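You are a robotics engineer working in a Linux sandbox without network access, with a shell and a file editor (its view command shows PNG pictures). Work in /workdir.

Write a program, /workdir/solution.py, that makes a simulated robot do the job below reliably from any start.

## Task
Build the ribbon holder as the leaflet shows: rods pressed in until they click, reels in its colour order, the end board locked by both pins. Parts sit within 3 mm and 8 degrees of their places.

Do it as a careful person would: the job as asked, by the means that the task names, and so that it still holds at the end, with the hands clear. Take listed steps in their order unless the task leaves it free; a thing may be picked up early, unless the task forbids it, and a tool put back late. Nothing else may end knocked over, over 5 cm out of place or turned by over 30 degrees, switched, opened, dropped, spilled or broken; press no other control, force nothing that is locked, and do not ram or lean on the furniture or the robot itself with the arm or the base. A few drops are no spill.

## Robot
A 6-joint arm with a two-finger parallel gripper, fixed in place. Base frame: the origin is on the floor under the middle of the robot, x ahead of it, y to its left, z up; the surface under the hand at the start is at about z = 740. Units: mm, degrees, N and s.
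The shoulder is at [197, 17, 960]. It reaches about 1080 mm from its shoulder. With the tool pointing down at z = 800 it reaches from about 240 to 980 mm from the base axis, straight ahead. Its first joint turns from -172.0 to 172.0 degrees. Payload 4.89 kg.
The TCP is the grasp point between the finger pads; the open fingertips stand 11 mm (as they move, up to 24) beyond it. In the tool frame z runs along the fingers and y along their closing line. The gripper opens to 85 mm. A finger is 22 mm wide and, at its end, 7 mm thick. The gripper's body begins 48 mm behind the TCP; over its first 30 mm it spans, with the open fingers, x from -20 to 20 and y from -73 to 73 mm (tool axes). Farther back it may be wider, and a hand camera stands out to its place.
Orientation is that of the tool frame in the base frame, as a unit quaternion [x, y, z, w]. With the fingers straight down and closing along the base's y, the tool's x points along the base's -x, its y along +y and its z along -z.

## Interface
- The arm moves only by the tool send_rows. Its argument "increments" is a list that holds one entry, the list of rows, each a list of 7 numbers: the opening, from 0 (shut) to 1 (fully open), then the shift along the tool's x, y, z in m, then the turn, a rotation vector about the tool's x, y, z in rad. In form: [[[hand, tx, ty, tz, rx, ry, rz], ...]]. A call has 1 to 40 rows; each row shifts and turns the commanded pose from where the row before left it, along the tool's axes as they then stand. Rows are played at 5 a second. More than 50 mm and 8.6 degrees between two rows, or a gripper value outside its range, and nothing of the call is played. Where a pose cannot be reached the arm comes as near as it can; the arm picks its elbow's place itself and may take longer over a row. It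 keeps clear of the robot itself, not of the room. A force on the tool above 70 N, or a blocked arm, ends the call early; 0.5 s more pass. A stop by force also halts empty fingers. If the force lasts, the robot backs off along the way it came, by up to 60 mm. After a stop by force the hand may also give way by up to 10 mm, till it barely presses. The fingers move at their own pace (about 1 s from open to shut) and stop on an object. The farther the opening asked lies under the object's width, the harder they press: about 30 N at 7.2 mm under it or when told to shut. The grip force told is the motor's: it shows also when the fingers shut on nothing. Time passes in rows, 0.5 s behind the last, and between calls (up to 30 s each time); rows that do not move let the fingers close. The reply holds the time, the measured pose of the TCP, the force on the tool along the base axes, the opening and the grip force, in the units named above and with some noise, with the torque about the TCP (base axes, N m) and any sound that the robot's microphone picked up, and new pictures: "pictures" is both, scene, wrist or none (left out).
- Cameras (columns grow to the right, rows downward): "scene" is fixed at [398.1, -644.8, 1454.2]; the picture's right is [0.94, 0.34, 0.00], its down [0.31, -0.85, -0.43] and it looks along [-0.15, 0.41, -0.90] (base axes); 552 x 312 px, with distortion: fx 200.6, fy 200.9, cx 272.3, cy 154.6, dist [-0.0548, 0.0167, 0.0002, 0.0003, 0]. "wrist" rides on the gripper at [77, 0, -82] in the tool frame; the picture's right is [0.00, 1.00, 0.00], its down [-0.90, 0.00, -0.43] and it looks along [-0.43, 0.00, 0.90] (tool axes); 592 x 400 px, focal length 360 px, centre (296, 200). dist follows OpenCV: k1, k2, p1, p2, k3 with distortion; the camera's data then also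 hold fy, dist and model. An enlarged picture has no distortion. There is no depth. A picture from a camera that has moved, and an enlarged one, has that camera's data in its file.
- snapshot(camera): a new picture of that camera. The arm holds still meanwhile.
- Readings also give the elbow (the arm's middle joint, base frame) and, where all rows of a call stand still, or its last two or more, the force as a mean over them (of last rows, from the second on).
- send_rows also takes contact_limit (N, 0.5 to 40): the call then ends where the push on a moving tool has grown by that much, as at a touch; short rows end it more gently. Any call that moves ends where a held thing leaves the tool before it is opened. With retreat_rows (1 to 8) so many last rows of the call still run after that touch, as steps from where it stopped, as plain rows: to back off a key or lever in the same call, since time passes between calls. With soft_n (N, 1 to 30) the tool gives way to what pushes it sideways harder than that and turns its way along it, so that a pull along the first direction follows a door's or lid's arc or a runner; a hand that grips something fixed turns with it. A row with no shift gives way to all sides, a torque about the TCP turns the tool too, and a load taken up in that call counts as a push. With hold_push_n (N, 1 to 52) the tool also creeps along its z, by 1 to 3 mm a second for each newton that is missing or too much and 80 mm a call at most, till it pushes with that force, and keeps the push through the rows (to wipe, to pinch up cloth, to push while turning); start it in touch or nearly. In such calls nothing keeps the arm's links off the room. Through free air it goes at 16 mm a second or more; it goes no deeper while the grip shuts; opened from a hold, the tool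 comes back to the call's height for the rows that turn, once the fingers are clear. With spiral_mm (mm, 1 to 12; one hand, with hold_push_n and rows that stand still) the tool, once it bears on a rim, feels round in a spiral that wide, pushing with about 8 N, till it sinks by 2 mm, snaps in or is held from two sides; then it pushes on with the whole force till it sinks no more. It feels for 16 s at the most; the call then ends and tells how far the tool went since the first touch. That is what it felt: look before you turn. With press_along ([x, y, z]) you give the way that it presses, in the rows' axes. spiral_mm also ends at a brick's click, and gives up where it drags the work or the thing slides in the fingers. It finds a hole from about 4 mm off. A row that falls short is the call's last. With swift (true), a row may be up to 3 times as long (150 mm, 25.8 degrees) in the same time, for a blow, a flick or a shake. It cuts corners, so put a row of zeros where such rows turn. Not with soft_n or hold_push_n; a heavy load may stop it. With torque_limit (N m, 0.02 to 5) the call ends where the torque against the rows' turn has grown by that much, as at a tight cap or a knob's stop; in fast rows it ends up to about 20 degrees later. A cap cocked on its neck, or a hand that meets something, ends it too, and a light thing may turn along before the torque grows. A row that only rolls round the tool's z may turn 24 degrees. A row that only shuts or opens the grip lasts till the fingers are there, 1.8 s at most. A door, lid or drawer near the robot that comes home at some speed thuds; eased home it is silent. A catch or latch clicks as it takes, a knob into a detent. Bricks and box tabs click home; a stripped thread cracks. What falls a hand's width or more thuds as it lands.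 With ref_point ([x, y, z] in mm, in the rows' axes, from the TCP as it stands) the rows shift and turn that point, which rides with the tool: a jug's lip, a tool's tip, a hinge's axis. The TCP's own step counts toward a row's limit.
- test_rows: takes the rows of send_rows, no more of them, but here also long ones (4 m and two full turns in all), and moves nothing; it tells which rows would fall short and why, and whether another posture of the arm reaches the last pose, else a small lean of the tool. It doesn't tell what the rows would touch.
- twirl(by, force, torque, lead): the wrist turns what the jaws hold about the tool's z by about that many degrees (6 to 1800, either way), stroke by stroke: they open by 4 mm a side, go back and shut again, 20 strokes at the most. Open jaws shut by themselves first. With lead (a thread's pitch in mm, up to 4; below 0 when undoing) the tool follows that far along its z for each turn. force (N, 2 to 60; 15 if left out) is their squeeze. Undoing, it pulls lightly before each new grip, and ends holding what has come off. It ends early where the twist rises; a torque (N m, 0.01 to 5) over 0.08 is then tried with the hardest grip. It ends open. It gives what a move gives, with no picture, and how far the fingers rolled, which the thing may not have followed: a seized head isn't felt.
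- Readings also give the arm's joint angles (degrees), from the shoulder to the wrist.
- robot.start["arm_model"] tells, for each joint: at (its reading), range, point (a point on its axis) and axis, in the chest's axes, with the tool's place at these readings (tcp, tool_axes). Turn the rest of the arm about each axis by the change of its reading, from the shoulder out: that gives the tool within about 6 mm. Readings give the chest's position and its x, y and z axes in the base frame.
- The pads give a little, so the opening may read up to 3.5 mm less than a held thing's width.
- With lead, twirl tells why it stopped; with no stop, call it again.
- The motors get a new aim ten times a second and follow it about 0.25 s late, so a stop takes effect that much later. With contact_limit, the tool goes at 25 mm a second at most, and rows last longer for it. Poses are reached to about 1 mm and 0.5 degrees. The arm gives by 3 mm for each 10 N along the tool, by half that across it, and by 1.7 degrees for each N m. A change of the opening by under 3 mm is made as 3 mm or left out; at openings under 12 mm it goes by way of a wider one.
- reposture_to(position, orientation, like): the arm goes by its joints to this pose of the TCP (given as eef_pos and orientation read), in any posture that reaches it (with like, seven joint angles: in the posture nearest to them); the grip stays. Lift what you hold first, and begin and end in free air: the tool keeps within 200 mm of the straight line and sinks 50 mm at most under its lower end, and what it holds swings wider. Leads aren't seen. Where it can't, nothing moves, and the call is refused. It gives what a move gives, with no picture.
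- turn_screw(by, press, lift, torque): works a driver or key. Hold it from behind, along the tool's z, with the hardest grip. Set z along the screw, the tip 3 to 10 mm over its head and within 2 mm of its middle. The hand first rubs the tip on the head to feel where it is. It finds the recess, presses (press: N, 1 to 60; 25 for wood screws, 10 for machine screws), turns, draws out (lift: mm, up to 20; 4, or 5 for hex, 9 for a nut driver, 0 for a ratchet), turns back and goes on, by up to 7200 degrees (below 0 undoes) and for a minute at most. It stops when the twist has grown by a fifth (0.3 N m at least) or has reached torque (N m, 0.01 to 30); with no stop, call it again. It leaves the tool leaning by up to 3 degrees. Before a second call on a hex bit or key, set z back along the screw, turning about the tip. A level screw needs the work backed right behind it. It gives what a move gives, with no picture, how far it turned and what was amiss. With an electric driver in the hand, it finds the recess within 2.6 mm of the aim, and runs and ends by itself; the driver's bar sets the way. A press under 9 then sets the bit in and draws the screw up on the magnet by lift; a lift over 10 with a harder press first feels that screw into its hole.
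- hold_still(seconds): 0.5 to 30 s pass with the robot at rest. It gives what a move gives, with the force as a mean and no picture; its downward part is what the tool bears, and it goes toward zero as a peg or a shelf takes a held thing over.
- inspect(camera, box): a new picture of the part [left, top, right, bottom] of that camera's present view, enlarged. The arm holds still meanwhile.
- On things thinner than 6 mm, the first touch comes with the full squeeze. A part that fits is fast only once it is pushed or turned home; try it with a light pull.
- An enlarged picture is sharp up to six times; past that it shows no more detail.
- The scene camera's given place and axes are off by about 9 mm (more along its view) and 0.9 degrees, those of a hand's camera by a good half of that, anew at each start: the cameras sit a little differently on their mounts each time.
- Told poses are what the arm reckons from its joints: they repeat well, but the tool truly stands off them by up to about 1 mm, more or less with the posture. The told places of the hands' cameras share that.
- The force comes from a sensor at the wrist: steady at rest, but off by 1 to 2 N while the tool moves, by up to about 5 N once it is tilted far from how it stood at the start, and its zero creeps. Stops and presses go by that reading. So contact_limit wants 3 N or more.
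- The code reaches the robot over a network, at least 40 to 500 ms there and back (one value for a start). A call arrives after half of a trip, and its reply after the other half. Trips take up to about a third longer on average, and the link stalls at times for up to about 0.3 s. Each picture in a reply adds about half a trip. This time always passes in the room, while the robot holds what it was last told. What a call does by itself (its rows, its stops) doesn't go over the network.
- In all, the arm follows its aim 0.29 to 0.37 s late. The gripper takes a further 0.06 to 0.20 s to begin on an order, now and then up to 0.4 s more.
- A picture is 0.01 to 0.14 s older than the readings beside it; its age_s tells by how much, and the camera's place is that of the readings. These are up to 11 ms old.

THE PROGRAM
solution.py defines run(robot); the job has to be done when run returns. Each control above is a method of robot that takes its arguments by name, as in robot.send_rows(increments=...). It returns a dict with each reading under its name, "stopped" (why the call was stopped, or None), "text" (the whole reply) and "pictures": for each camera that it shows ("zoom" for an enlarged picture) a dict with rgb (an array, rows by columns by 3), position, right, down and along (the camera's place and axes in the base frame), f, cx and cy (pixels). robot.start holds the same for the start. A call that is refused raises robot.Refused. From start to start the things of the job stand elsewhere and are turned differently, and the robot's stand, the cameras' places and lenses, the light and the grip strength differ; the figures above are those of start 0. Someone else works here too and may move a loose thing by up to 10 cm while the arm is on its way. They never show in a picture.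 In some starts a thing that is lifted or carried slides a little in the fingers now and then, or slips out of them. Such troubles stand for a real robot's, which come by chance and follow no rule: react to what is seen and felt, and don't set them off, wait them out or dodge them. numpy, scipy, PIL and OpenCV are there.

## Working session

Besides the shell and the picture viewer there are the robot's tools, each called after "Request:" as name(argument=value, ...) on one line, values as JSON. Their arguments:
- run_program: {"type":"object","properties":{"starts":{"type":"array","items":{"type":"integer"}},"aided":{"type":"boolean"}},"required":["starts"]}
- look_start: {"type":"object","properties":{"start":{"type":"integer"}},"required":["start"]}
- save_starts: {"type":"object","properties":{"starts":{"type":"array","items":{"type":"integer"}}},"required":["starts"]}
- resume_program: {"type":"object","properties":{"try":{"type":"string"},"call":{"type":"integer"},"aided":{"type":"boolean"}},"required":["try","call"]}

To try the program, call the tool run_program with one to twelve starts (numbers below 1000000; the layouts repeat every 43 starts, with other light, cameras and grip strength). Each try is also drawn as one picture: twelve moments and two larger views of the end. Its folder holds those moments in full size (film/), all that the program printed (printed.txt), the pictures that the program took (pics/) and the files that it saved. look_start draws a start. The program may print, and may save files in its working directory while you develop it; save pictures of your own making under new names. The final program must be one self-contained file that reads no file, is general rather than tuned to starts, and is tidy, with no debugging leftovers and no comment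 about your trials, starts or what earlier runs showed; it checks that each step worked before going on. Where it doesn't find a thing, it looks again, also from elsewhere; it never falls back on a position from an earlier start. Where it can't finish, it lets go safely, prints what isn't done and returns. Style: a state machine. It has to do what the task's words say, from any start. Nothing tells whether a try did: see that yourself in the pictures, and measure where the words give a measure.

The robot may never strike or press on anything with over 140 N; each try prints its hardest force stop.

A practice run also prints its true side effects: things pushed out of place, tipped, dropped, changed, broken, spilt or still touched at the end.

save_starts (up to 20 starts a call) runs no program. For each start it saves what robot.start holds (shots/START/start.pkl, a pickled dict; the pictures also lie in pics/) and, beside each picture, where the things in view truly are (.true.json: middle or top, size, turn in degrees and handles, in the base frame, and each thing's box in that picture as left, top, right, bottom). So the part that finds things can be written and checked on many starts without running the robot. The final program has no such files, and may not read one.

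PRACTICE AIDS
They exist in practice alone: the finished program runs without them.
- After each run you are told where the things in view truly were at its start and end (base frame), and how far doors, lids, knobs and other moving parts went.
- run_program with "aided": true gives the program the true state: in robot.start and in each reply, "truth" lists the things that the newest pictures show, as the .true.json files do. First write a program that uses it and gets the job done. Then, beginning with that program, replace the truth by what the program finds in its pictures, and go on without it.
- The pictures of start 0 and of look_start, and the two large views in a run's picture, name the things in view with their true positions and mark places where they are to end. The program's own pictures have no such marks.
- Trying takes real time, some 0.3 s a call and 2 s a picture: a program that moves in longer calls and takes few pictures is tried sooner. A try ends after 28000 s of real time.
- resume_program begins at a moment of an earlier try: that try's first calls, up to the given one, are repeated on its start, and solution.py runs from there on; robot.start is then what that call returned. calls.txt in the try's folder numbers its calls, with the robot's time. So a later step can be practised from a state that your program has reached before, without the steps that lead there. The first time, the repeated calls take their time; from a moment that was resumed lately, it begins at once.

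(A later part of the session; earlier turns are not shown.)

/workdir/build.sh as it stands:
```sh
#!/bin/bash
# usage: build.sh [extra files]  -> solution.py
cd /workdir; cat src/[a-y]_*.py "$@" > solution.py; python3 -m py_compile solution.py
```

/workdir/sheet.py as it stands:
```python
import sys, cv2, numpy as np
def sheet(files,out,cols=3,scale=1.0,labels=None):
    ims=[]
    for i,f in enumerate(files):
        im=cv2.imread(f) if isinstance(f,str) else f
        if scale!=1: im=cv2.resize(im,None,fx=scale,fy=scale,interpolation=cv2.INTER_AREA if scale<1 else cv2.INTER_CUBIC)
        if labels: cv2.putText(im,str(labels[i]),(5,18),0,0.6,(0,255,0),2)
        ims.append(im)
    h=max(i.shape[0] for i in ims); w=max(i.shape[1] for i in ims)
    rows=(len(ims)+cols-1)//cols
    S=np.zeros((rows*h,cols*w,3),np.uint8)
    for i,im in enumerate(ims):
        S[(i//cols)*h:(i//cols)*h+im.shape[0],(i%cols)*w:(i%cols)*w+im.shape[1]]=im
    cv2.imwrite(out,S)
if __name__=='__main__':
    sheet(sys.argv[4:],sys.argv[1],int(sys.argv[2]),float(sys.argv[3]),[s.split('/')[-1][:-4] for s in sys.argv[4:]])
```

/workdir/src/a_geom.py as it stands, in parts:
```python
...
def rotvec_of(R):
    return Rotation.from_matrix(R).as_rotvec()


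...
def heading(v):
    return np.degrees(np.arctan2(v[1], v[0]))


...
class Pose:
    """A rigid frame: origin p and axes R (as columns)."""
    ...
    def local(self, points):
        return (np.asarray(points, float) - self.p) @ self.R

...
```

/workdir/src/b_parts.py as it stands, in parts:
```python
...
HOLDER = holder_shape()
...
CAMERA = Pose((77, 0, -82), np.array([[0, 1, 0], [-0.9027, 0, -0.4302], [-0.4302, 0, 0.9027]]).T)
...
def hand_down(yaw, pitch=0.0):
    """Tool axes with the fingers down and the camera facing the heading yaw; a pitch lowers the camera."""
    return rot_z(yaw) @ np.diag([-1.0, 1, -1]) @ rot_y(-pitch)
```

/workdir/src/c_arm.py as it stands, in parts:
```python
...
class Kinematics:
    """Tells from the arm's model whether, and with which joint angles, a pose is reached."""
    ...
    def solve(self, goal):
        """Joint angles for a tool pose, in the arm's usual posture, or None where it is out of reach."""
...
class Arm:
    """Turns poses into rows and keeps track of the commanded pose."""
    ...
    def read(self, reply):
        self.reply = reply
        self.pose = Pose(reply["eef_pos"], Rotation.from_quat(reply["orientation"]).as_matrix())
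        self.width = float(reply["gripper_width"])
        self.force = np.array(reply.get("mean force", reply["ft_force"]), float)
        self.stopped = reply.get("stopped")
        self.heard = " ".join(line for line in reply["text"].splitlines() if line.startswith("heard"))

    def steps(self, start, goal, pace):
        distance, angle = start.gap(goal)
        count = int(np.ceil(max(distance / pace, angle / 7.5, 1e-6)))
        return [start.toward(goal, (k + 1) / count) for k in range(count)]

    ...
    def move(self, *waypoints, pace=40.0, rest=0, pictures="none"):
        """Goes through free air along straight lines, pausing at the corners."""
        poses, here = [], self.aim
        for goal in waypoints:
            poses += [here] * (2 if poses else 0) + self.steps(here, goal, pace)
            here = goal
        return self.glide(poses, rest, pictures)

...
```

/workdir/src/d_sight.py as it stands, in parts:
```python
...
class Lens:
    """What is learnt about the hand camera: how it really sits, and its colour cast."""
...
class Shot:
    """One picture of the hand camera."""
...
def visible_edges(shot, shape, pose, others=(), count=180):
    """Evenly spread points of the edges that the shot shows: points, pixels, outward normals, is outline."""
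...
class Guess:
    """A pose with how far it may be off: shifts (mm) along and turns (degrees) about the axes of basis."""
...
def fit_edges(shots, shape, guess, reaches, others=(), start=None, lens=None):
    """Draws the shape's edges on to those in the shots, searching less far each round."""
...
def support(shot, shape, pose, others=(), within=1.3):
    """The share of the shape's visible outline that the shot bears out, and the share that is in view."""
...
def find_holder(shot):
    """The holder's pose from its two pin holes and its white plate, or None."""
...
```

Request:
run_program(starts=[0,2,4,6,8,9,11,14,22,28,29,36], aided=true)

```text
start 0: the program ran to its end; ended at 37 s after 16 calls; force stops 0; side effects: none; picture: runs/010_start0/film.png
truly, at the start (base frame, mm): locking pin middle [241.0, -489.0, 761.0], turned -150.0 degrees; locking pin middle [248.0, -654.0, 761.0], turned -146.0 degrees; end board middle [-2.0, -504.0, 791.0], turned 178.0 degrees; red ribbon reel middle [672.0, -581.0, 776.0], turned 63.0 degrees; yellow ribbon reel middle [605.0, -464.0, 776.0], turned 63.0 degrees; green ribbon reel middle [729.0, -601.0, 776.0], turned 63.0 degrees; blue ribbon reel middle [673.0, -488.0, 776.0], turned 63.0 degrees; purple ribbon reel middle [557.0, -541.0, 776.0], turned 63.0 degrees; orange ribbon reel middle [741.0, -512.0, 776.0], turned 63.0 degrees; pink ribbon reel middle [616.0, -562.0, 776.0], turned 63.0 degrees; holder rod middle [98.0, -453.0, 771.0], turned -4.0 degrees; holder rod middle [96.0, -505.0, 771.0], turned -4.0 degrees; rod rest middle [70.0, -506.0, 755.0], turned 178.0 degrees; ribbon holder leaflet middle [289.0, -874.0, 873.0], turned 179.0 degrees
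truly, at the end (base frame, mm): locking pin middle [241.0, -489.0, 761.0], turned -150.0 degrees; locking pin middle [248.0, -654.0, 761.0], turned -146.0 degrees; end board middle [-2.0, -504.0, 791.0], turned 178.0 degrees; red ribbon reel middle [672.0, -581.0, 776.0], turned 63.0 degrees; green ribbon reel middle [729.0, -601.0, 776.0], turned 63.0 degrees; blue ribbon reel middle [673.0, -488.0, 776.0], turned 63.0 degrees; orange ribbon reel middle [741.0, -512.0, 776.0], turned 63.0 degrees; holder rod middle [98.0, -453.0, 771.0], turned -4.0 degrees; holder rod middle [96.0, -505.0, 771.0], turned -4.0 degrees; reel cradle middle [658.0, -530.0, 748.0], turned 161.0 degrees
holder [ 447.39936638 -575.92883101  728.59941211] 179.3290599298074 0
survey None (np.float64(111.47192106192531), np.float64(0.23911337095383867))

start 2: the program ran to its end; ended at 41 s after 17 calls; force stops 0; side effects: none; picture: runs/010_start2/film.png
truly, at the start (base frame, mm): locking pin middle [446.0, -584.0, 761.0], turned -28.0 degrees; locking pin middle [266.0, -624.0, 761.0], turned 95.0 degrees; end board middle [218.0, -484.0, 791.0], turned 176.0 degrees; red ribbon reel middle [889.0, -435.0, 776.0], turned 86.0 degrees; yellow ribbon reel middle [781.0, -354.0, 776.0], turned 86.0 degrees; green ribbon reel middle [948.0, -431.0, 776.0], turned 86.0 degrees; blue ribbon reel middle [853.0, -349.0, 776.0], turned 86.0 degrees; purple ribbon reel middle [767.0, -443.0, 776.0], turned 86.0 degrees; orange ribbon reel middle [924.0, -344.0, 776.0], turned 86.0 degrees; pink ribbon reel middle [830.0, -439.0, 776.0], turned 86.0 degrees; holder rod middle [320.0, -438.0, 771.0], turned -6.0 degrees; holder rod middle [316.0, -490.0, 771.0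], turned -6.0 degrees
truly, at the end (base frame, mm): locking pin middle [446.0, -584.0, 761.0], turned -28.0 degrees; locking pin middle [266.0, -624.0, 761.0], turned 95.0 degrees; end board middle [218.0, -484.0, 791.0], turned 176.0 degrees; red ribbon reel middle [889.0, -435.0, 776.0], turned 86.0 degrees; yellow ribbon reel middle [781.0, -354.0, 776.0], turned 86.0 degrees; green ribbon reel middle [948.0, -431.0, 776.0], turned 86.0 degrees; blue ribbon reel middle [853.0, -349.0, 776.0], turned 86.0 degrees; purple ribbon reel middle [767.0, -443.0, 776.0], turned 86.0 degrees; orange ribbon reel middle [924.0, -344.0, 776.0], turned 86.0 degrees; pink ribbon reel middle [830.0, -439.0, 776.0], turned 86.0 degrees; holder rod middle [320.0, -438.0, 771.0], turned -6.0 degrees; holder rod middle [316.0, -490.0, 771.0], turned -6.0 degrees; reel cradle middle [856.0, -393.0, 748.0], turned -176.0 degrees
holder [ 649.17867046 -526.22056084  745.19530021] -179.77042823081007 -35

start 4: the program ran to its end; ended at 38 s after 16 calls; force stops 0; side effects: none; picture: runs/010_start4/film.png
truly, at the start (base frame, mm): locking pin middle [609.0, 263.0, 761.0], turned 79.0 degrees; locking pin middle [416.0, 176.0, 766.0], turned -84.0 degrees; end board middle [367.0, 86.0, 791.0], turned -84.0 degrees; red ribbon reel middle [390.0, 722.0, 776.0], turned 178.0 degrees; yellow ribbon reel middle [313.0, 612.0, 776.0], turned 178.0 degrees; green ribbon reel middle [384.0, 782.0, 776.0], turned 178.0 degrees; blue ribbon reel middle [306.0, 683.0, 776.0], turned 178.0 degrees; purple ribbon reel middle [403.0, 601.0, 776.0], turned 178.0 degrees; orange ribbon reel middle [299.0, 755.0, 776.0], turned 178.0 degrees; pink ribbon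 reel middle [396.0, 663.0, 776.0], turned 178.0 degrees; holder rod middle [303.0, 178.0, 771.0], turned 95.0 degrees; holder rod middle [355.0, 184.0, 771.0], turned 95.0 degrees
truly, at the end (base frame, mm): red ribbon reel middle [390.0, 722.0, 776.0], turned 178.0 degrees; green ribbon reel middle [384.0, 782.0, 776.0], turned 178.0 degrees; orange ribbon reel middle [299.0, 755.0, 776.0], turned 178.0 degrees; pink ribbon reel middle [396.0, 663.0, 776.0], turned 178.0 degrees; reel cradle middle [350.0, 688.0, 748.0], turned -84.0 degrees; ribbon holder leaflet middle [662.0, 526.0, 873.0], turned -85.0 degrees
holder [418.73075419 496.71179657 743.19669395] -89.93503416723942 0

start 6: the program ran to its end; ended at 37 s after 16 calls; force stops 0; side effects: none; picture: runs/010_start6/film.png
truly, at the start (base frame, mm): locking pin middle [610.0, -231.0, 761.0], turned -42.0 degrees; locking pin middle [592.0, -282.0, 761.0], turned -174.0 degrees; end board middle [461.0, -403.0, 791.0], turned -86.0 degrees; red ribbon reel middle [665.0, 314.0, 776.0], turned 175.0 degrees; yellow ribbon reel middle [582.0, 208.0, 776.0], turned 175.0 degrees; green ribbon reel middle [662.0, 374.0, 776.0], turned 175.0 degrees; blue ribbon reel middle [579.0, 280.0, 776.0], turned 175.0 degrees; purple ribbon reel middle [671.0, 192.0, 776.0], turned 175.0 degrees; orange ribbon reel middle [575.0, 352.0, 776.0], turned 175.0 degrees; pink ribbon reel middle [668.0, 255.0, 776.0], turned 175.0 degrees; holder rod middle [400.0, -308.0, 771.0], turned 92.0 degrees; holder rod middle [452.0, -304.0, 771.0], turned 92.0 degrees; ribbon holder leaflet middle [818.0, -90.0, 873.0], turned -96.0 degrees; reel cradle middle [623.0, 282.0, 748.0],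 turned -87.0 degrees
truly, at the end (base frame, mm): locking pin middle [610.0, -231.0, 761.0], turned -42.0 degrees; locking pin middle [592.0, -282.0, 761.0], turned -174.0 degrees; end board middle [461.0, -403.0, 791.0], turned -86.0 degrees; red ribbon reel middle [665.0, 314.0, 776.0], turned 175.0 degrees; yellow ribbon reel middle [582.0, 208.0, 776.0], turned 175.0 degrees; green ribbon reel middle [662.0, 374.0, 776.0], turned 175.0 degrees; blue ribbon reel middle [579.0, 280.0, 776.0], turned 175.0 degrees; purple ribbon reel middle [671.0, 192.0, 776.0], turned 175.0 degrees; orange ribbon reel middle [575.0, 352.0, 776.0], turned 175.0 degrees; pink ribbon reel middle [668.0, 255.0, 776.0], turned 175.0 degrees; holder rod middle [400.0, -308.0, 771.0], turned 92.0 degrees; holder rod middle [452.0, -304.0, 771.0], turned 92.0 degrees; reel cradle middle [623.0, 282.0, 748.0], turned -87.0 degrees
holder [580.19144314  52.30295185 737.9753005 ] -90.41897776791606 0

start 8: the program ran to its end; ended at 35 s after 16 calls; force stops 0; side effects: none; picture: runs/010_start8/film.png
truly, at the start (base frame, mm): locking pin middle [550.0, -357.0, 766.0], turned -147.0 degrees; locking pin middle [509.0, -384.0, 766.0], turned -147.0 degrees; end board middle [407.0, -382.0, 791.0], turned -147.0 degrees; red ribbon reel middle [766.0, 86.0, 776.0], turned 118.0 degrees; yellow ribbon reel middle [632.0, 98.0, 776.0], turned 118.0 degrees; green ribbon reel middle [815.0, 122.0, 776.0], turned 118.0 degrees; blue ribbon reel middle [690.0, 140.0, 776.0], turned 118.0 degrees; purple ribbon reel middle [667.0, 15.0, 776.0], turned 118.0 degrees; orange ribbon reel middle [748.0, 182.0, 776.0], turned 118.0 degrees; pink ribbon reel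 middle [718.0, 52.0, 776.0], turned 118.0 degrees; holder rod middle [459.0, -283.0, 771.0], turned 32.0 degrees; holder rod middle [488.0, -326.0, 771.0], turned 32.0 degrees; rod rest middle [467.0, -343.0, 755.0], turned -147.0 degrees; pom-pom packet middle [134.0, -495.0, 749.0], turned -57.0 degrees
truly, at the end (base frame, mm): locking pin middle [550.0, -357.0, 766.0], turned -147.0 degrees; locking pin middle [509.0, -384.0, 766.0], turned -147.0 degrees; end board middle [407.0, -382.0, 791.0], turned -147.0 degrees; red ribbon reel middle [766.0, 86.0, 776.0], turned 118.0 degrees; yellow ribbon reel middle [632.0, 98.0, 776.0], turned 118.0 degrees; green ribbon reel middle [815.0, 122.0, 776.0], turned 118.0 degrees; blue ribbon reel middle [690.0, 140.0, 776.0], turned 118.0 degrees; purple ribbon reel middle [667.0, 15.0, 776.0], turned 118.0 degrees; orange ribbon reel middle [748.0, 182.0, 776.0], turned 118.0 degrees; pink ribbon reel middle [718.0, 52.0, 776.0], turned 118.0 degrees; holder rod middle [459.0, -283.0, 771.0], turned 32.0 degrees; holder rod middle [488.0, -326.0, 771.0], turned 32.0 degrees; reel cradle middle [716.0, 104.0, 748.0], turned -144.0 degrees
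holder [655.91185212 -87.43651339 734.39784126] -134.42423525677776 0

start 9: the program ran to its end; ended at 37 s after 16 calls; force stops 0; side effects: none; picture: runs/010_start9/film.png
truly, at the start (base frame, mm): locking pin middle [532.0, 326.0, 761.0], turned -174.0 degrees; locking pin middle [447.0, 92.0, 766.0], turned -97.0 degrees; end board middle [378.0, 16.0, 791.0], turned -97.0 degrees; red ribbon reel middle [393.0, 755.0, 776.0], turned -158.0 degrees; yellow ribbon reel middle [366.0, 623.0, 776.0], turned -158.0 degrees; green ribbon reel middle [363.0, 807.0, 776.0], turned -158.0 degrees; blue ribbon reel middle [331.0, 686.0, 776.0], turned -158.0 degrees; purple ribbon reel middle [452.0, 648.0, 776.0], turned -158.0 degrees; orange ribbon reel middle [295.0, 748.0, 776.0], turned -158.0 degrees; pink ribbon reel middle [422.0, 703.0, 776.0], turned -158.0 degrees; holder rod middle [337.0, 121.0, 771.0], turned 81.0 degrees; holder rod middle [389.0, 114.0, 771.0], turned 81.0 degrees; ribbon holder leaflet middle [705.0, 412.0, 873.0], turned -91.0 degrees; rod rest middle [387.0, 88.0, 755.0], turned -97.0 degrees
truly, at the end (base frame, mm): locking pin middle [532.0, 326.0, 761.0], turned -174.0 degrees; locking pin middle [447.0, 92.0, 766.0], turned -97.0 degrees; end board middle [378.0, 16.0, 791.0], turned -97.0 degrees; red ribbon reel middle [393.0, 755.0, 776.0], turned -158.0 degrees; yellow ribbon reel middle [366.0, 623.0, 776.0], turned -158.0 degrees; green ribbon reel middle [363.0, 807.0, 776.0], turned -158.0 degrees; blue ribbon reel middle [331.0, 686.0, 776.0], turned -158.0 degrees; purple ribbon reel middle [452.0, 648.0, 776.0], turned -158.0 degrees; orange ribbon reel middle [295.0, 748.0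, 776.0], turned -158.0 degrees; pink ribbon reel middle [422.0, 703.0, 776.0], turned -158.0 degrees; holder rod middle [337.0, 121.0, 771.0], turned 81.0 degrees; holder rod middle [389.0, 114.0, 771.0], turned 81.0 degrees; reel cradle middle [369.0, 707.0, 748.0], turned -61.0 degrees
holder [415.95454784 493.25506953 735.53719097] -89.80857256060264 0

start 11: the program ran to its end; ended at 43 s after 16 calls; force stops 0; side effects: none; picture: runs/010_start11/film.png
truly, at the start (base frame, mm): locking pin middle [444.0, 456.0, 761.0], turned -3.0 degrees; locking pin middle [406.0, 251.0, 766.0], turned -125.0 degrees; end board middle [310.0, 216.0, 791.0], turned -125.0 degrees; red ribbon reel middle [417.0, 857.0, 776.0], turned 168.0 degrees; yellow ribbon reel middle [320.0, 763.0, 776.0], turned 168.0 degrees; blue ribbon reel middle [326.0, 835.0, 776.0], turned 168.0 degrees; purple ribbon reel middle [406.0, 736.0, 776.0], turned 168.0 degrees; orange ribbon reel middle [332.0, 907.0, 776.0], turned 168.0 degrees; pink ribbon reel middle [412.0, 798.0, 776.0], turned 168.0 degrees; holder rod middle [323.0, 328.0, 771.0], turned 53.0 degrees; holder rod middle [365.0, 298.0, 771.0], turned 53.0 degrees
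truly, at the end (base frame, mm): locking pin middle [444.0, 456.0, 761.0], turned -3.0 degrees; locking pin middle [406.0, 251.0, 766.0], turned -125.0 degrees; end board middle [310.0, 216.0, 791.0], turned -125.0 degrees; red ribbon reel middle [417.0, 857.0, 776.0], turned 168.0 degrees; yellow ribbon reel middle [320.0, 763.0, 776.0], turned 168.0 degrees; green ribbon reel middle [422.0, 917.0, 776.0], turned 168.0 degrees; blue ribbon reel middle [326.0, 835.0, 776.0], turned 168.0 degrees; purple ribbon reel middle [406.0, 736.0, 776.0], turned 168.0 degrees; orange ribbon reel middle [332.0, 907.0, 776.0], turned 168.0 degrees; pink ribbon reel middle [412.0, 798.0, 776.0], turned 168.0 degrees; holder rod middle [365.0, 298.0, 771.0], turned 53.0 degrees; reel cradle middle [370.0, 831.0, 748.0], turned -95.0 degrees; ribbon holder leaflet middle [627.0, 665.0, 873.0], turned -94.0 degrees
holder [430.63541463 656.24114331 742.65753004] -90.53230162988702 0

start 14: the program ran to its end; ended at 41 s after 16 calls; force stops 0; side effects: none; picture: runs/010_start14/film.png
truly, at the start (base frame, mm): locking pin middle [364.0, -678.0, 761.0], turned 65.0 degrees; locking pin middle [256.0, -767.0, 761.0], turned 92.0 degrees; end board middle [81.0, -592.0, 791.0], turned -138.0 degrees; red ribbon reel middle [681.0, -271.0, 776.0], turned 122.0 degrees; yellow ribbon reel middle [546.0, -267.0, 776.0], turned 122.0 degrees; green ribbon reel middle [727.0, -233.0, 776.0], turned 122.0 degrees; blue ribbon reel middle [602.0, -222.0, 776.0], turned 122.0 degrees; purple ribbon reel middle [587.0, -348.0, 776.0], turned 122.0 degrees; orange ribbon reel middle [658.0, -176.0, 776.0], turned 122.0 degrees; pink ribbon reel middle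 [635.0, -308.0, 776.0], turned 122.0 degrees; holder rod middle [118.0, -486.0, 771.0], turned 40.0 degrees; holder rod middle [153.0, -524.0, 771.0], turned 40.0 degrees
truly, at the end (base frame, mm): locking pin middle [364.0, -678.0, 761.0], turned 65.0 degrees; locking pin middle [256.0, -767.0, 761.0], turned 92.0 degrees; end board middle [81.0, -592.0, 791.0], turned -138.0 degrees; red ribbon reel middle [681.0, -271.0, 776.0], turned 122.0 degrees; yellow ribbon reel middle [546.0, -267.0, 776.0], turned 122.0 degrees; green ribbon reel middle [727.0, -233.0, 776.0], turned 122.0 degrees; blue ribbon reel middle [602.0, -222.0, 776.0], turned 122.0 degrees; purple ribbon reel middle [587.0, -348.0, 776.0], turned 122.0 degrees; orange ribbon reel middle [658.0, -176.0, 776.0], turned 122.0 degrees; pink ribbon reel middle [635.0, -308.0, 776.0], turned 122.0 degrees; holder rod middle [118.0, -486.0, 771.0], turned 40.0 degrees; holder rod middle [153.0, -524.0, 771.0], turned 40.0 degrees; reel cradle middle [630.0, -256.0, 748.0], turned -141.0 degrees; ribbon holder leaflet middle [658.0, -556.0, 873.0], turned -127.0 degrees
holder [ 439.8197328  -376.49514291  739.36661831] -135.46495618441114 0

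start 22: the program ran to its end; ended at 38 s after 16 calls; force stops 0; side effects: none; picture: runs/010_start22/film.png
truly, at the start (base frame, mm): locking pin middle [551.0, 373.0, 761.0], turned 92.0 degrees; locking pin middle [375.0, 272.0, 766.0], turned -92.0 degrees; end board middle [314.0, 190.0, 791.0], turned -92.0 degrees; red ribbon reel middle [375.0, 775.0, 776.0], turned 160.0 degrees; yellow ribbon reel middle [267.0, 695.0, 776.0], turned 160.0 degrees; green ribbon reel middle [389.0, 833.0, 776.0], turned 160.0 degrees; blue ribbon reel middle [283.0, 765.0, 776.0], turned 160.0 degrees; purple ribbon reel middle [349.0, 656.0, 776.0], turned 160.0 degrees; orange ribbon reel middle [299.0, 835.0, 776.0], turned 160.0 degrees; pink ribbon reel middle [363.0, 717.0, 776.0], turned 160.0 degrees; holder rod middle [263.0, 290.0, 771.0], turned 86.0 degrees; holder rod middle [315.0, 288.0, 771.0], turned 86.0 degrees; rod rest middle [316.0, 262.0, 755.0], turned -92.0 degrees; pom-pom packet middle [345.0, -105.0, 749.0], turned -12.0 degrees
truly, at the end (base frame, mm): locking pin middle [551.0, 373.0, 761.0], turned 92.0 degrees; locking pin middle [375.0, 272.0, 766.0], turned -92.0 degrees; end board middle [314.0, 190.0, 791.0], turned -92.0 degrees; red ribbon reel middle [375.0, 775.0, 776.0], turned 160.0 degrees; yellow ribbon reel middle [267.0, 695.0, 776.0], turned 160.0 degrees; green ribbon reel middle [389.0, 833.0, 776.0], turned 160.0 degrees; blue ribbon reel middle [283.0, 765.0, 776.0], turned 160.0 degrees; purple ribbon reel middle [349.0, 656.0, 776.0], turned 160.0 degrees; orange ribbon reel middle [299.0, 835.0, 776.0], turned 160.0 degrees; pink ribbon reel middle [363.0, 717.0, 776.0], turned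 160.0 degrees; holder rod middle [263.0, 290.0, 771.0], turned 86.0 degrees; holder rod middle [315.0, 288.0, 771.0], turned 86.0 degrees; reel cradle middle [326.0, 755.0, 748.0], turned -103.0 degrees
holder [425.74439132 550.06677136 735.89518815] -89.67216163833898 0

start 28: the program ran to its end; ended at 40 s after 16 calls; force stops 0; side effects: none; picture: runs/010_start28/film.png
truly, at the start (base frame, mm): locking pin middle [458.0, 410.0, 761.0], turned 66.0 degrees; locking pin middle [500.0, 215.0, 766.0], turned -95.0 degrees; end board middle [436.0, 136.0, 791.0], turned -95.0 degrees; red ribbon reel middle [506.0, 841.0, 776.0], turned 160.0 degrees; yellow ribbon reel middle [398.0, 760.0, 776.0], turned 160.0 degrees; green ribbon reel middle [518.0, 900.0, 776.0], turned 160.0 degrees; blue ribbon reel middle [414.0, 830.0, 776.0], turned 160.0 degrees; purple ribbon reel middle [480.0, 722.0, 776.0], turned 160.0 degrees; orange ribbon reel middle [429.0, 901.0, 776.0], turned 160.0 degrees; pink ribbon reel middle [493.0, 783.0, 776.0], turned 160.0 degrees; holder rod middle [390.0, 239.0, 771.0], turned 84.0 degrees; holder rod middle [442.0, 234.0, 771.0], turned 84.0 degrees; rod rest middle [442.0, 208.0, 755.0], turned -95.0 degrees
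truly, at the end (base frame, mm): locking pin middle [458.0, 410.0, 761.0], turned 66.0 degrees; locking pin middle [500.0, 215.0, 766.0], turned -95.0 degrees; end board middle [436.0, 136.0, 791.0], turned -95.0 degrees; red ribbon reel middle [506.0, 841.0, 776.0], turned 160.0 degrees; yellow ribbon reel middle [398.0, 760.0, 776.0], turned 160.0 degrees; green ribbon reel middle [518.0, 900.0, 776.0], turned 160.0 degrees; blue ribbon reel middle [414.0, 830.0, 776.0], turned 160.0 degrees; purple ribbon reel middle [480.0, 722.0, 776.0], turned 160.0 degrees; orange ribbon reel middle [429.0, 901.0, 776.0], turned 160.0 degrees; pink ribbon reel middle [493.0, 783.0, 776.0], turned 160.0 degrees; holder rod middle [390.0, 239.0, 771.0], turned 84.0 degrees; holder rod middle [442.0, 234.0, 771.0], turned 84.0 degrees; reel cradle middle [457.0, 821.0, 748.0], turned -102.0 degrees
holder [439.75226759 600.14097068 745.8176452 ] -90.96369137323322 0

start 29: the program ran to its end; ended at 44 s after 16 calls; force stops 0; side effects: none; picture: runs/010_start29/film.png
truly, at the start (base frame, mm): locking pin middle [503.0, 311.0, 761.0], turned 130.0 degrees; locking pin middle [546.0, 197.0, 761.0], turned -168.0 degrees; end board middle [321.0, 84.0, 791.0], turned -87.0 degrees; red ribbon reel middle [457.0, 695.0, 776.0], turned 164.0 degrees; yellow ribbon reel middle [354.0, 607.0, 776.0], turned 164.0 degrees; green ribbon reel middle [466.0, 754.0, 776.0], turned 164.0 degrees; blue ribbon reel middle [365.0, 679.0, 776.0], turned 164.0 degrees; purple ribbon reel middle [438.0, 574.0, 776.0], turned 164.0 degrees; orange ribbon reel middle [376.0, 750.0, 776.0], turned 164.0 degrees; pink ribbon reel middle [448.0, 637.0, 776.0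], turned 164.0 degrees; holder rod middle [262.0, 180.0, 771.0], turned 91.0 degrees; holder rod middle [314.0, 182.0, 771.0], turned 91.0 degrees; ribbon holder leaflet middle [700.0, 370.0, 873.0], turned -96.0 degrees; reel cradle middle [409.0, 672.0, 748.0], turned -99.0 degrees
truly, at the end (base frame, mm): locking pin middle [503.0, 311.0, 761.0], turned 130.0 degrees; locking pin middle [546.0, 197.0, 761.0], turned -168.0 degrees; end board middle [321.0, 84.0, 791.0], turned -87.0 degrees; red ribbon reel middle [457.0, 695.0, 776.0], turned 164.0 degrees; yellow ribbon reel middle [354.0, 607.0, 776.0], turned 164.0 degrees; green ribbon reel middle [466.0, 754.0, 776.0], turned 164.0 degrees; blue ribbon reel middle [365.0, 679.0, 776.0], turned 164.0 degrees; purple ribbon reel middle [438.0, 574.0, 776.0], turned 164.0 degrees; orange ribbon reel middle [376.0, 750.0, 776.0], turned 164.0 degrees; pink ribbon reel middle [448.0, 637.0, 776.0], turned 164.0 degrees; holder rod middle [262.0, 180.0, 771.0], turned 91.0 degrees; holder rod middle [314.0, 182.0, 771.0], turned 91.0 degrees; reel cradle middle [409.0, 672.0, 748.0], turned -99.0 degrees; ribbon holder leaflet middle [700.0, 370.0, 873.0], turned -96.0 degrees
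holder [422.04732471 504.72507934 733.77131419] -90.22098628904685 0

start 36: the program ran to its end; ended at 36 s after 16 calls; force stops 0; side effects: none; picture: runs/010_start36/film.png
truly, at the start (base frame, mm): locking pin middle [187.0, -558.0, 766.0], turned -179.0 degrees; locking pin middle [137.0, -559.0, 766.0], turned -179.0 degrees; end board middle [52.0, -502.0, 791.0], turned -179.0 degrees; red ribbon reel middle [691.0, -416.0, 776.0], turned 72.0 degrees; yellow ribbon reel middle [606.0, -311.0, 776.0], turned 72.0 degrees; green ribbon reel middle [750.0, -426.0, 776.0], turned 72.0 degrees; blue ribbon reel middle [677.0, -324.0, 776.0], turned 72.0 degrees; purple ribbon reel middle [571.0, -395.0, 776.0], turned 72.0 degrees; orange ribbon reel middle [748.0, -336.0, 776.0], turned 72.0 degrees; pink ribbon reel middle [633.0, -406.0, 776.0], turned 72.0 degrees; holder rod middle [149.0, -447.0, 771.0], turned 0.0 degrees; holder rod middle [150.0, -499.0, 771.0], turned 0.0 degrees; reel cradle middle [669.0, -367.0, 748.0], turned 170.0 degrees
truly, at the end (base frame, mm): locking pin middle [187.0, -558.0, 766.0], turned -179.0 degrees; locking pin middle [137.0, -559.0, 766.0], turned -179.0 degrees; end board middle [52.0, -502.0, 791.0], turned -179.0 degrees; red ribbon reel middle [691.0, -416.0, 776.0], turned 72.0 degrees; yellow ribbon reel middle [606.0, -311.0, 776.0], turned 72.0 degrees; green ribbon reel middle [750.0, -426.0, 776.0], turned 72.0 degrees; blue ribbon reel middle [677.0, -324.0, 776.0], turned 72.0 degrees; purple ribbon reel middle [571.0, -395.0, 776.0], turned 72.0 degrees; orange ribbon reel middle [748.0, -336.0, 776.0], turned 72.0 degrees; pink ribbon reel middle [633.0,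 -406.0, 776.0], turned 72.0 degrees; holder rod middle [149.0, -447.0, 771.0], turned 0.0 degrees; holder rod middle [150.0, -499.0, 771.0], turned 0.0 degrees; reel cradle middle [669.0, -367.0, 748.0], turned 170.0 degrees
holder [ 498.92383644 -467.16550208  746.37501137] -179.82604472266738 0
survey None (np.float64(39.387764220741005), np.float64(0.30334211242036435))
```

```bash
cd /workdir; ls runs
```

```text
002_start1
005_start7
006_start7
007_start7
008_start7
009_start7
010_start0
010_start11
010_start14
010_start2
010_start22
010_start28
010_start29
010_start36
010_start4
010_start6
010_start8
010_start9
```

```bash
cd /workdir; cat > tmp/dev.py <<'E'
import sys,pickle,time,glob,json; sys.path.insert(0,'/workdir')
src=''.join(open(f).read() for f in sorted(glob.glob('/workdir/src/[a-y]_*.py')))
exec(compile(src,'all','exec'))
from sheet import sheet
def load(run,lens=None,via_tool=False):
    lens=lens or Lens(); out=[]
    for l in pickle.load(open(f'/workdir/runs/{run}/log.pkl','rb')):
        p=dict(l['pic']); p['rgb']=cv2.imdecode(p['rgb'],1)
        s=Shot(p,Pose(l['eef'],Rotation.from_quat(l['quat']).as_matrix()),l['width'],lens)
        if via_tool: s.told=Pose((s.tool*CAMERA).p,s.told.R)
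        s.raw=p['rgb']; s.tag=l['tag']; s.truth=l['truth']; s.log=l; out.append(s)
    return out,lens
def draw(s,items,im=None):
    im=s.raw[...,::-1].copy() if im is None else im
    for shape,pose,*col in items:
        _,px,_,ol=visible_edges(s,shape,pose)
        for p,o in zip(px,ol): cv2.circle(im,tuple((p*4).round().astype(int).tolist()),3,col[0] if col else (0,255,0) if o else (255,255,0),-1,cv2.LINE_AA,2)
    return im
E
python3 - <<'E'
exec(open('/workdir/tmp/dev.py').read())
for st in (0,36):
    S,l=load(f'010_start{st}'); K=Kinematics(pickle.load(open(f'shots/{st}/start.pkl','rb')))
    for s in S[5:10]: print(st,s.tag,s.tool.p,K.solve(s.tool))
for st in (0,2,4,6,8,9,11,14,22,28,29,36):
  for via in (False,True):
    S,lens=load(f'010_start{st}',via_tool=via)
    H=[h for s in S if s.tag=='find' and (h:=find_holder(s))][0]
    C=[s for s in S if s.tag=='cal']; W=[s for s in S if s.tag=='work']
    H.p[2]=740
    H=fit_edges(C+W,HOLDER,Guess(H,(15,15,4),(.1,.1,3)),(16,12,9,6,4,3,2,2),lens=lens)
    each=[fit_edges([s],HOLDER,Guess(H,(2,2,2),(.01,.01,.01)),(2,2)).p-H.p for s in C+W]
    print(st,via,H.p.round(1),round(heading(H.R[:,0]),2),lens.mount.p.round(1),np.degrees(rotvec_of(lens.mount.R)).round(2),np.round([support(s,HOLDER,H)[0] for s in C+W],2),np.sqrt(np.mean(np.square(each),0)).round(2))
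E
```

```text
0 work [ 376.2 -575.3  888. ] [-72.92459355  29.20673505  91.57280173 120.47909612  90.15128574
 -71.8957383 ]
0 survey [ 551.7 -557.4 1029.9] [-61.91113032  30.72794628  68.92649483 104.47055458  81.12240229
 -61.07855186]
0 survey [  91.7 -652.1 1043.5] [-102.79112082   21.03197606   79.42335879   98.22535096   80.14829382
 -102.52478902]
0 survey [  30.4 -637.  1043.3] [-108.50884259   19.49264264   81.3301422    97.61355439   80.41886945
 -108.31945562]
0 locking pin [ 249.5 -490.5  898.1] [-83.62133854  12.76882434 114.04767542 127.03121801  90.02934583
 -82.70749071]
36 work [ 428.  -467.2  906.9] [-64.69957391  20.4511612  101.84452277 122.19549555  90.21282256
 -64.93147118]
36 survey [ 603.2 -446.2 1046.1] [-53.16118507  23.99995975  76.92988551 107.04278551  82.09867644
 -52.74137309]
36 survey [ 144.2 -547.6 1065.5] [-99.81307155   6.39987794  94.72399841  99.47477119  79.91731944
 -99.96223974]
36 survey [  12.9 -517.8 1065.3] [-114.65218734    3.06570296   97.72674127   96.59026784   80.66923867
 -115.00181119]
36 locking pin [ 195.  -556.5  902.5] [-89.7869844   18.09703541 105.92413495 124.01749134  90.23481538
 -90.13364503]
0 False [ 450.  -575.   740.2] 179.66 [ 4.4  3.6 -9.6] [ 0.07 -0.34 -0.46] [0.99 0.98 0.87 0.85 0.95] [0.17 0.06 0.1 ]
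0 True [ 449.  -575.1  739.7] 179.63 [ 4.8  2.2 -9. ] [-0.14 -0.39 -0.43] [0.99 0.98 0.88 0.88 0.95] [0.14 0.08 0.1 ]
2 False [ 648.3 -524.5  741. ] -179.84 [-0.4 -3.5  9.1] [0.11 0.34 0.24] [0.93 0.87 0.78 0.89 0.91] [0.02 0.09 0.03]
2 True [ 649.1 -524.4  740.3] -179.69 [-1.6 -3.6  9.9] [0.12 0.59 0.17] [0.93 0.86 0.76 0.87 0.91] [0.08 0.13 0.11]
4 False [425.9 497.8 739.9] -90.51 [-2.6 -2.9  4.2] [-0.7  -0.38  0.5 ] [0.87 0.97 0.86 0.86 0.98] [0.06 0.12 0.21]
4 True [425.5 498.4 739.8] -90.53 [-3.  -2.6  4.2] [-0.65 -0.35  0.54] [0.87 0.97 0.83 0.87 0.98] [0.06 0.05 0.14]
6 False [574.4  50.6 740.8] -90.5 [-2.6 -5.7 -3.4] [0.02 0.19 0.35] [0.94 0.98 0.92 0.85 0.97] [0.1  0.18 0.25]
6 True [574.1  49.5 739.8] -90.39 [-2.3 -5.6 -2.4] [0.14 0.18 0.25] [0.94 0.98 0.92 0.83 0.98] [0.09 0.13 0.3 ]
8 False [653.1 -88.1 740.1] -135.06 [ 3.6  3.7 -4.1] [ 0.5  -0.66  0.33] [0.9  0.98 0.87 0.89 0.97] [0.11 0.13 0.11]
8 True [652.7 -88.7 739.8] -135.02 [ 3.4  2.5 -3.6] [ 0.34 -0.64  0.31] [0.9  0.98 0.86 0.87 0.97] [0.12 0.13 0.12]
9 False [425.2 499.3 740.6] -89.99 [-3.7  7.8 -0.8] [-0.38 -0.17  0.14] [0.9  0.98 0.93 0.85 0.97] [0.24 0.07 0.26]
9 True [425.2 498.4 739.4] -89.71 [-4.5  6.7  0.4] [-0.49  0.01 -0.13] [0.89 0.97 0.95 0.84 0.97] [0.14 0.04 0.12]
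11 False [424.9 648.7 739.6] -89.27 [ 2.4 -4.2  5.5] [ 0.37 -0.2  -1.  ] [0.91 0.97 0.87 0.82 0.97] [0.06 0.08 0.15]
11 True [424.7 648.6 739. ] -89.67 [ 2.9 -4.1  6.4] [ 0.46 -0.35 -0.64] [0.88 0.97 0.84 0.83 0.97] [0.09 0.08 0.22]
14 False [ 441.6 -372.1  740.7] -134.98 [4.9 1.6 2.9] [ 0.47 -0.11 -0.43] [0.89 0.98 0.88 0.88 0.97] [0.11 0.05 0.12]
14 True [ 440.8 -372.2  739.7] -135.13 [4.9 1.2 3.8] [ 0.48 -0.16 -0.28] [0.9  0.98 0.92 0.85 0.97] [0.07 0.12 0.03]
22 False [424.7 549.  739.2] -89.97 [ 1.6 -1.7 -3.1] [-0.23 -0.12  0.23] [0.92 0.98 0.88 0.93 0.97] [0.11 0.09 0.13]
22 True [423.8 548.7 739.6] -89.63 [ 0.3 -2.  -3.2] [-0.34  0.13 -0.05] [0.92 0.98 0.9  0.93 0.98] [0.05 0.09 0.25]
28 False [426.  600.  741.5] -90.16 [ 3.3 -2.8  4.4] [ 0.55  0.77 -0.74] [0.98 0.97 0.8  0.77 0.96] [0.13 0.09 0.16]
28 True [424.2 599.5 740.9] -89.63 [ 2.3 -3.   4.9] [ 0.59  1.03 -1.22] [0.94 0.97 0.8  0.77 0.94] [0.09 0.08 0.23]
29 False [425.4 498.  740.9] -90.07 [-7.3 -1.5 -8.3] [-0.18  0.09 -0.17] [0.87 0.98 0.88 0.89 0.95] [0.11 0.08 0.29]
29 True [425.3 498.7 739.8] -90.09 [-7.6 -1.5 -7.2] [-0.06  0.12 -0.14] [0.86 0.98 0.88 0.89 0.95] [0.05 0.08 0.26]
36 False [ 497.8 -474.6  740.1] -179.68 [-7.7  2.8  6.7] [ 0.24  0.15 -0.09] [0.97 0.98 0.97 0.87 0.93] [0.03 0.06 0.08]
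36 True [ 498.4 -474.9  739.2] 179.86 [-7.   0.7  7.2] [-0.03 -0.07  0.33] [0.98 0.97 0.93 0.88 0.93] [0.11 0.13 0.18]
```

```bash
cd /workdir; cat > tmp/t.py <<'E'

def run(robot):
    arm=Arm(robot)
    arm.move(Pose((93,-652,1043),hand_down(0,10)))
    for goal in [Pose((-78,-615,1043),hand_down(0,10)),Pose((-78,-615,900),hand_down(0,0)),Pose((-150,-500,900),hand_down(0,0)),Pose((-50,-570,830),hand_down(-110,0)),Pose((-300,-570,830),hand_down(-110,0))]:
        rows=[];here=arm.aim
        for pose in arm.steps(here,goal,40):
            rows.append([float(v) for v in np.r_[1,here.local(pose.p)/1000,rotvec_of(here.R.T@pose.R)]]); here=pose
        r=robot.test_rows(increments=[rows]); print(goal.p,len(rows),r['text'][:420],list(r)[:8])
    arm.move(Pose((-78,-615,1043),hand_down(0,10)),pictures='scene'); print(arm.reply['text'])
E
./build.sh tmp/t.py
```

```text
(no output)
```

Request:
run_program(starts=[0])

```text
start 0: the program ran to its end; ended at 4 s after 7 calls; force stops 0; side effects: none; picture: runs/011_start0/film.png
truly, at the start (base frame, mm): locking pin middle [241.0, -489.0, 761.0], turned -150.0 degrees; locking pin middle [248.0, -654.0, 761.0], turned -146.0 degrees; end board middle [-2.0, -504.0, 791.0], turned 178.0 degrees; red ribbon reel middle [672.0, -581.0, 776.0], turned 63.0 degrees; yellow ribbon reel middle [605.0, -464.0, 776.0], turned 63.0 degrees; green ribbon reel middle [729.0, -601.0, 776.0], turned 63.0 degrees; blue ribbon reel middle [673.0, -488.0, 776.0], turned 63.0 degrees; purple ribbon reel middle [557.0, -541.0, 776.0], turned 63.0 degrees; orange ribbon reel middle [741.0, -512.0, 776.0], turned 63.0 degrees; pink ribbon reel middle [616.0, -562.0, 776.0], turned 63.0 degrees; holder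 rod middle [98.0, -453.0, 771.0], turned -4.0 degrees; holder rod middle [96.0, -505.0, 771.0], turned -4.0 degrees; rod rest middle [70.0, -506.0, 755.0], turned 178.0 degrees; ribbon holder leaflet middle [289.0, -874.0, 873.0], turned 179.0 degrees
truly, at the end (base frame, mm): locking pin middle [241.0, -489.0, 761.0], turned -150.0 degrees; locking pin middle [248.0, -654.0, 761.0], turned -146.0 degrees; end board middle [-2.0, -504.0, 791.0], turned 178.0 degrees; red ribbon reel middle [672.0, -581.0, 776.0], turned 63.0 degrees; yellow ribbon reel middle [605.0, -464.0, 776.0], turned 63.0 degrees; green ribbon reel middle [729.0, -601.0, 776.0], turned 63.0 degrees; blue ribbon reel middle [673.0, -488.0, 776.0], turned 63.0 degrees; purple ribbon reel middle [557.0, -541.0, 776.0], turned 63.0 degrees; orange ribbon reel middle [741.0, -512.0, 776.0], turned 63.0 degrees; pink ribbon reel middle [616.0, -562.0, 776.0], turned 63.0 degrees; holder rod middle [98.0, -453.0, 771.0], turned -4.0 degrees; holder rod middle [96.0, -505.0, 771.0], turned -4.0 degrees; rod rest middle [70.0, -506.0, 755.0], turned 178.0 degrees; pom-pom packet middle [-205.0, -495.0, 749.0], turned -102.0 degrees; ribbon holder leaflet middle [289.0, -874.0, 873.0], turned 179.0 degrees
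[ -78. -615. 1043.] 5 would fall short: row 2, 3, 4, 5 (row 2: the arm would meet the robot's body; short by 6.0 mm and 0.0 degrees; no clear posture reaches the last pose from here; it does with the tool turned by [-21.0, 21.0, -4.0] degrees about the base axes) ['stopped', 'text', 'would fall short', 'pictures']
[ -78. -615.  900.] 6 would fall short: row 4, 5, 6 (row 4: the arm would meet the robot's body; short by 38.0 mm and 2.0 degrees; no clear posture reaches the last pose from here; it does with the tool turned by [0.0, 15.0, 0.0] degrees about the base axes) ['stopped', 'text', 'would fall short', 'pictures']
[-150. -500.  900.] 9 would fall short: row 3, 4, 5, 6, 7, 8, 9 (row 3: the arm would meet the robot's body; short by 12.0 mm and 0.0 degrees; no clear posture reaches the last pose from here) ['stopped', 'text', 'would fall short', 'pictures']
[ -50. -570.  830.] 15 would fall short: row 8, 9, 10, 11, 12, 13, 14, 15 (row 8: the arm would meet the robot's body; short by 8.0 mm and 3.0 degrees; no clear posture reaches the last pose from here; it does with the tool turned by [5.0, 14.0, 0.0] degrees about the base axes) ['stopped', 'text', 'would fall short', 'pictures']
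[-300. -570.  830.] 15 would fall short: row 3, 4, 5, 6, 7, 8, 9, 10, 11, 12 (row 3: the arm would meet the robot's body; short by 14.0 mm and 3.0 degrees; no clear posture reaches the last pose from here; it does with the tool turned by [28.0, -10.0, 0.0] degrees about the base axes) ['stopped', 'text', 'would fall short', 'pictures']
time_s: 3.5
eef_pos: [29.9, -637.8, 1042.9]
orientation: [-0.002, 0.996, -0.001, 0.088]
ft_force: [0.5, -0.5, 0.0]
wrist_torque: [0.07, 0.08, 0.01]
gripper_width: 85.3
grip_force: 0.1
joint angles: [-108.5, 19.6, 0.0, 81.2, 97.7, 80.5, -109.0]
elbow: [21.1, -138.1, 1359.8]
out of reach, approached as far as the arm can: row 2 (row 2: the arm would meet the robot's body; short by 6.0 mm and 0.0 degrees)
joints allow a turn about the tool's z of: [280.0, -60.0]
chest position: [-0.0, 0.3, 960.1]
chest axes: [[1.0, 0.0, 0.0], [0.0, 1.0, -0.0001], [0.0, 0.0001, 1.0]]
```

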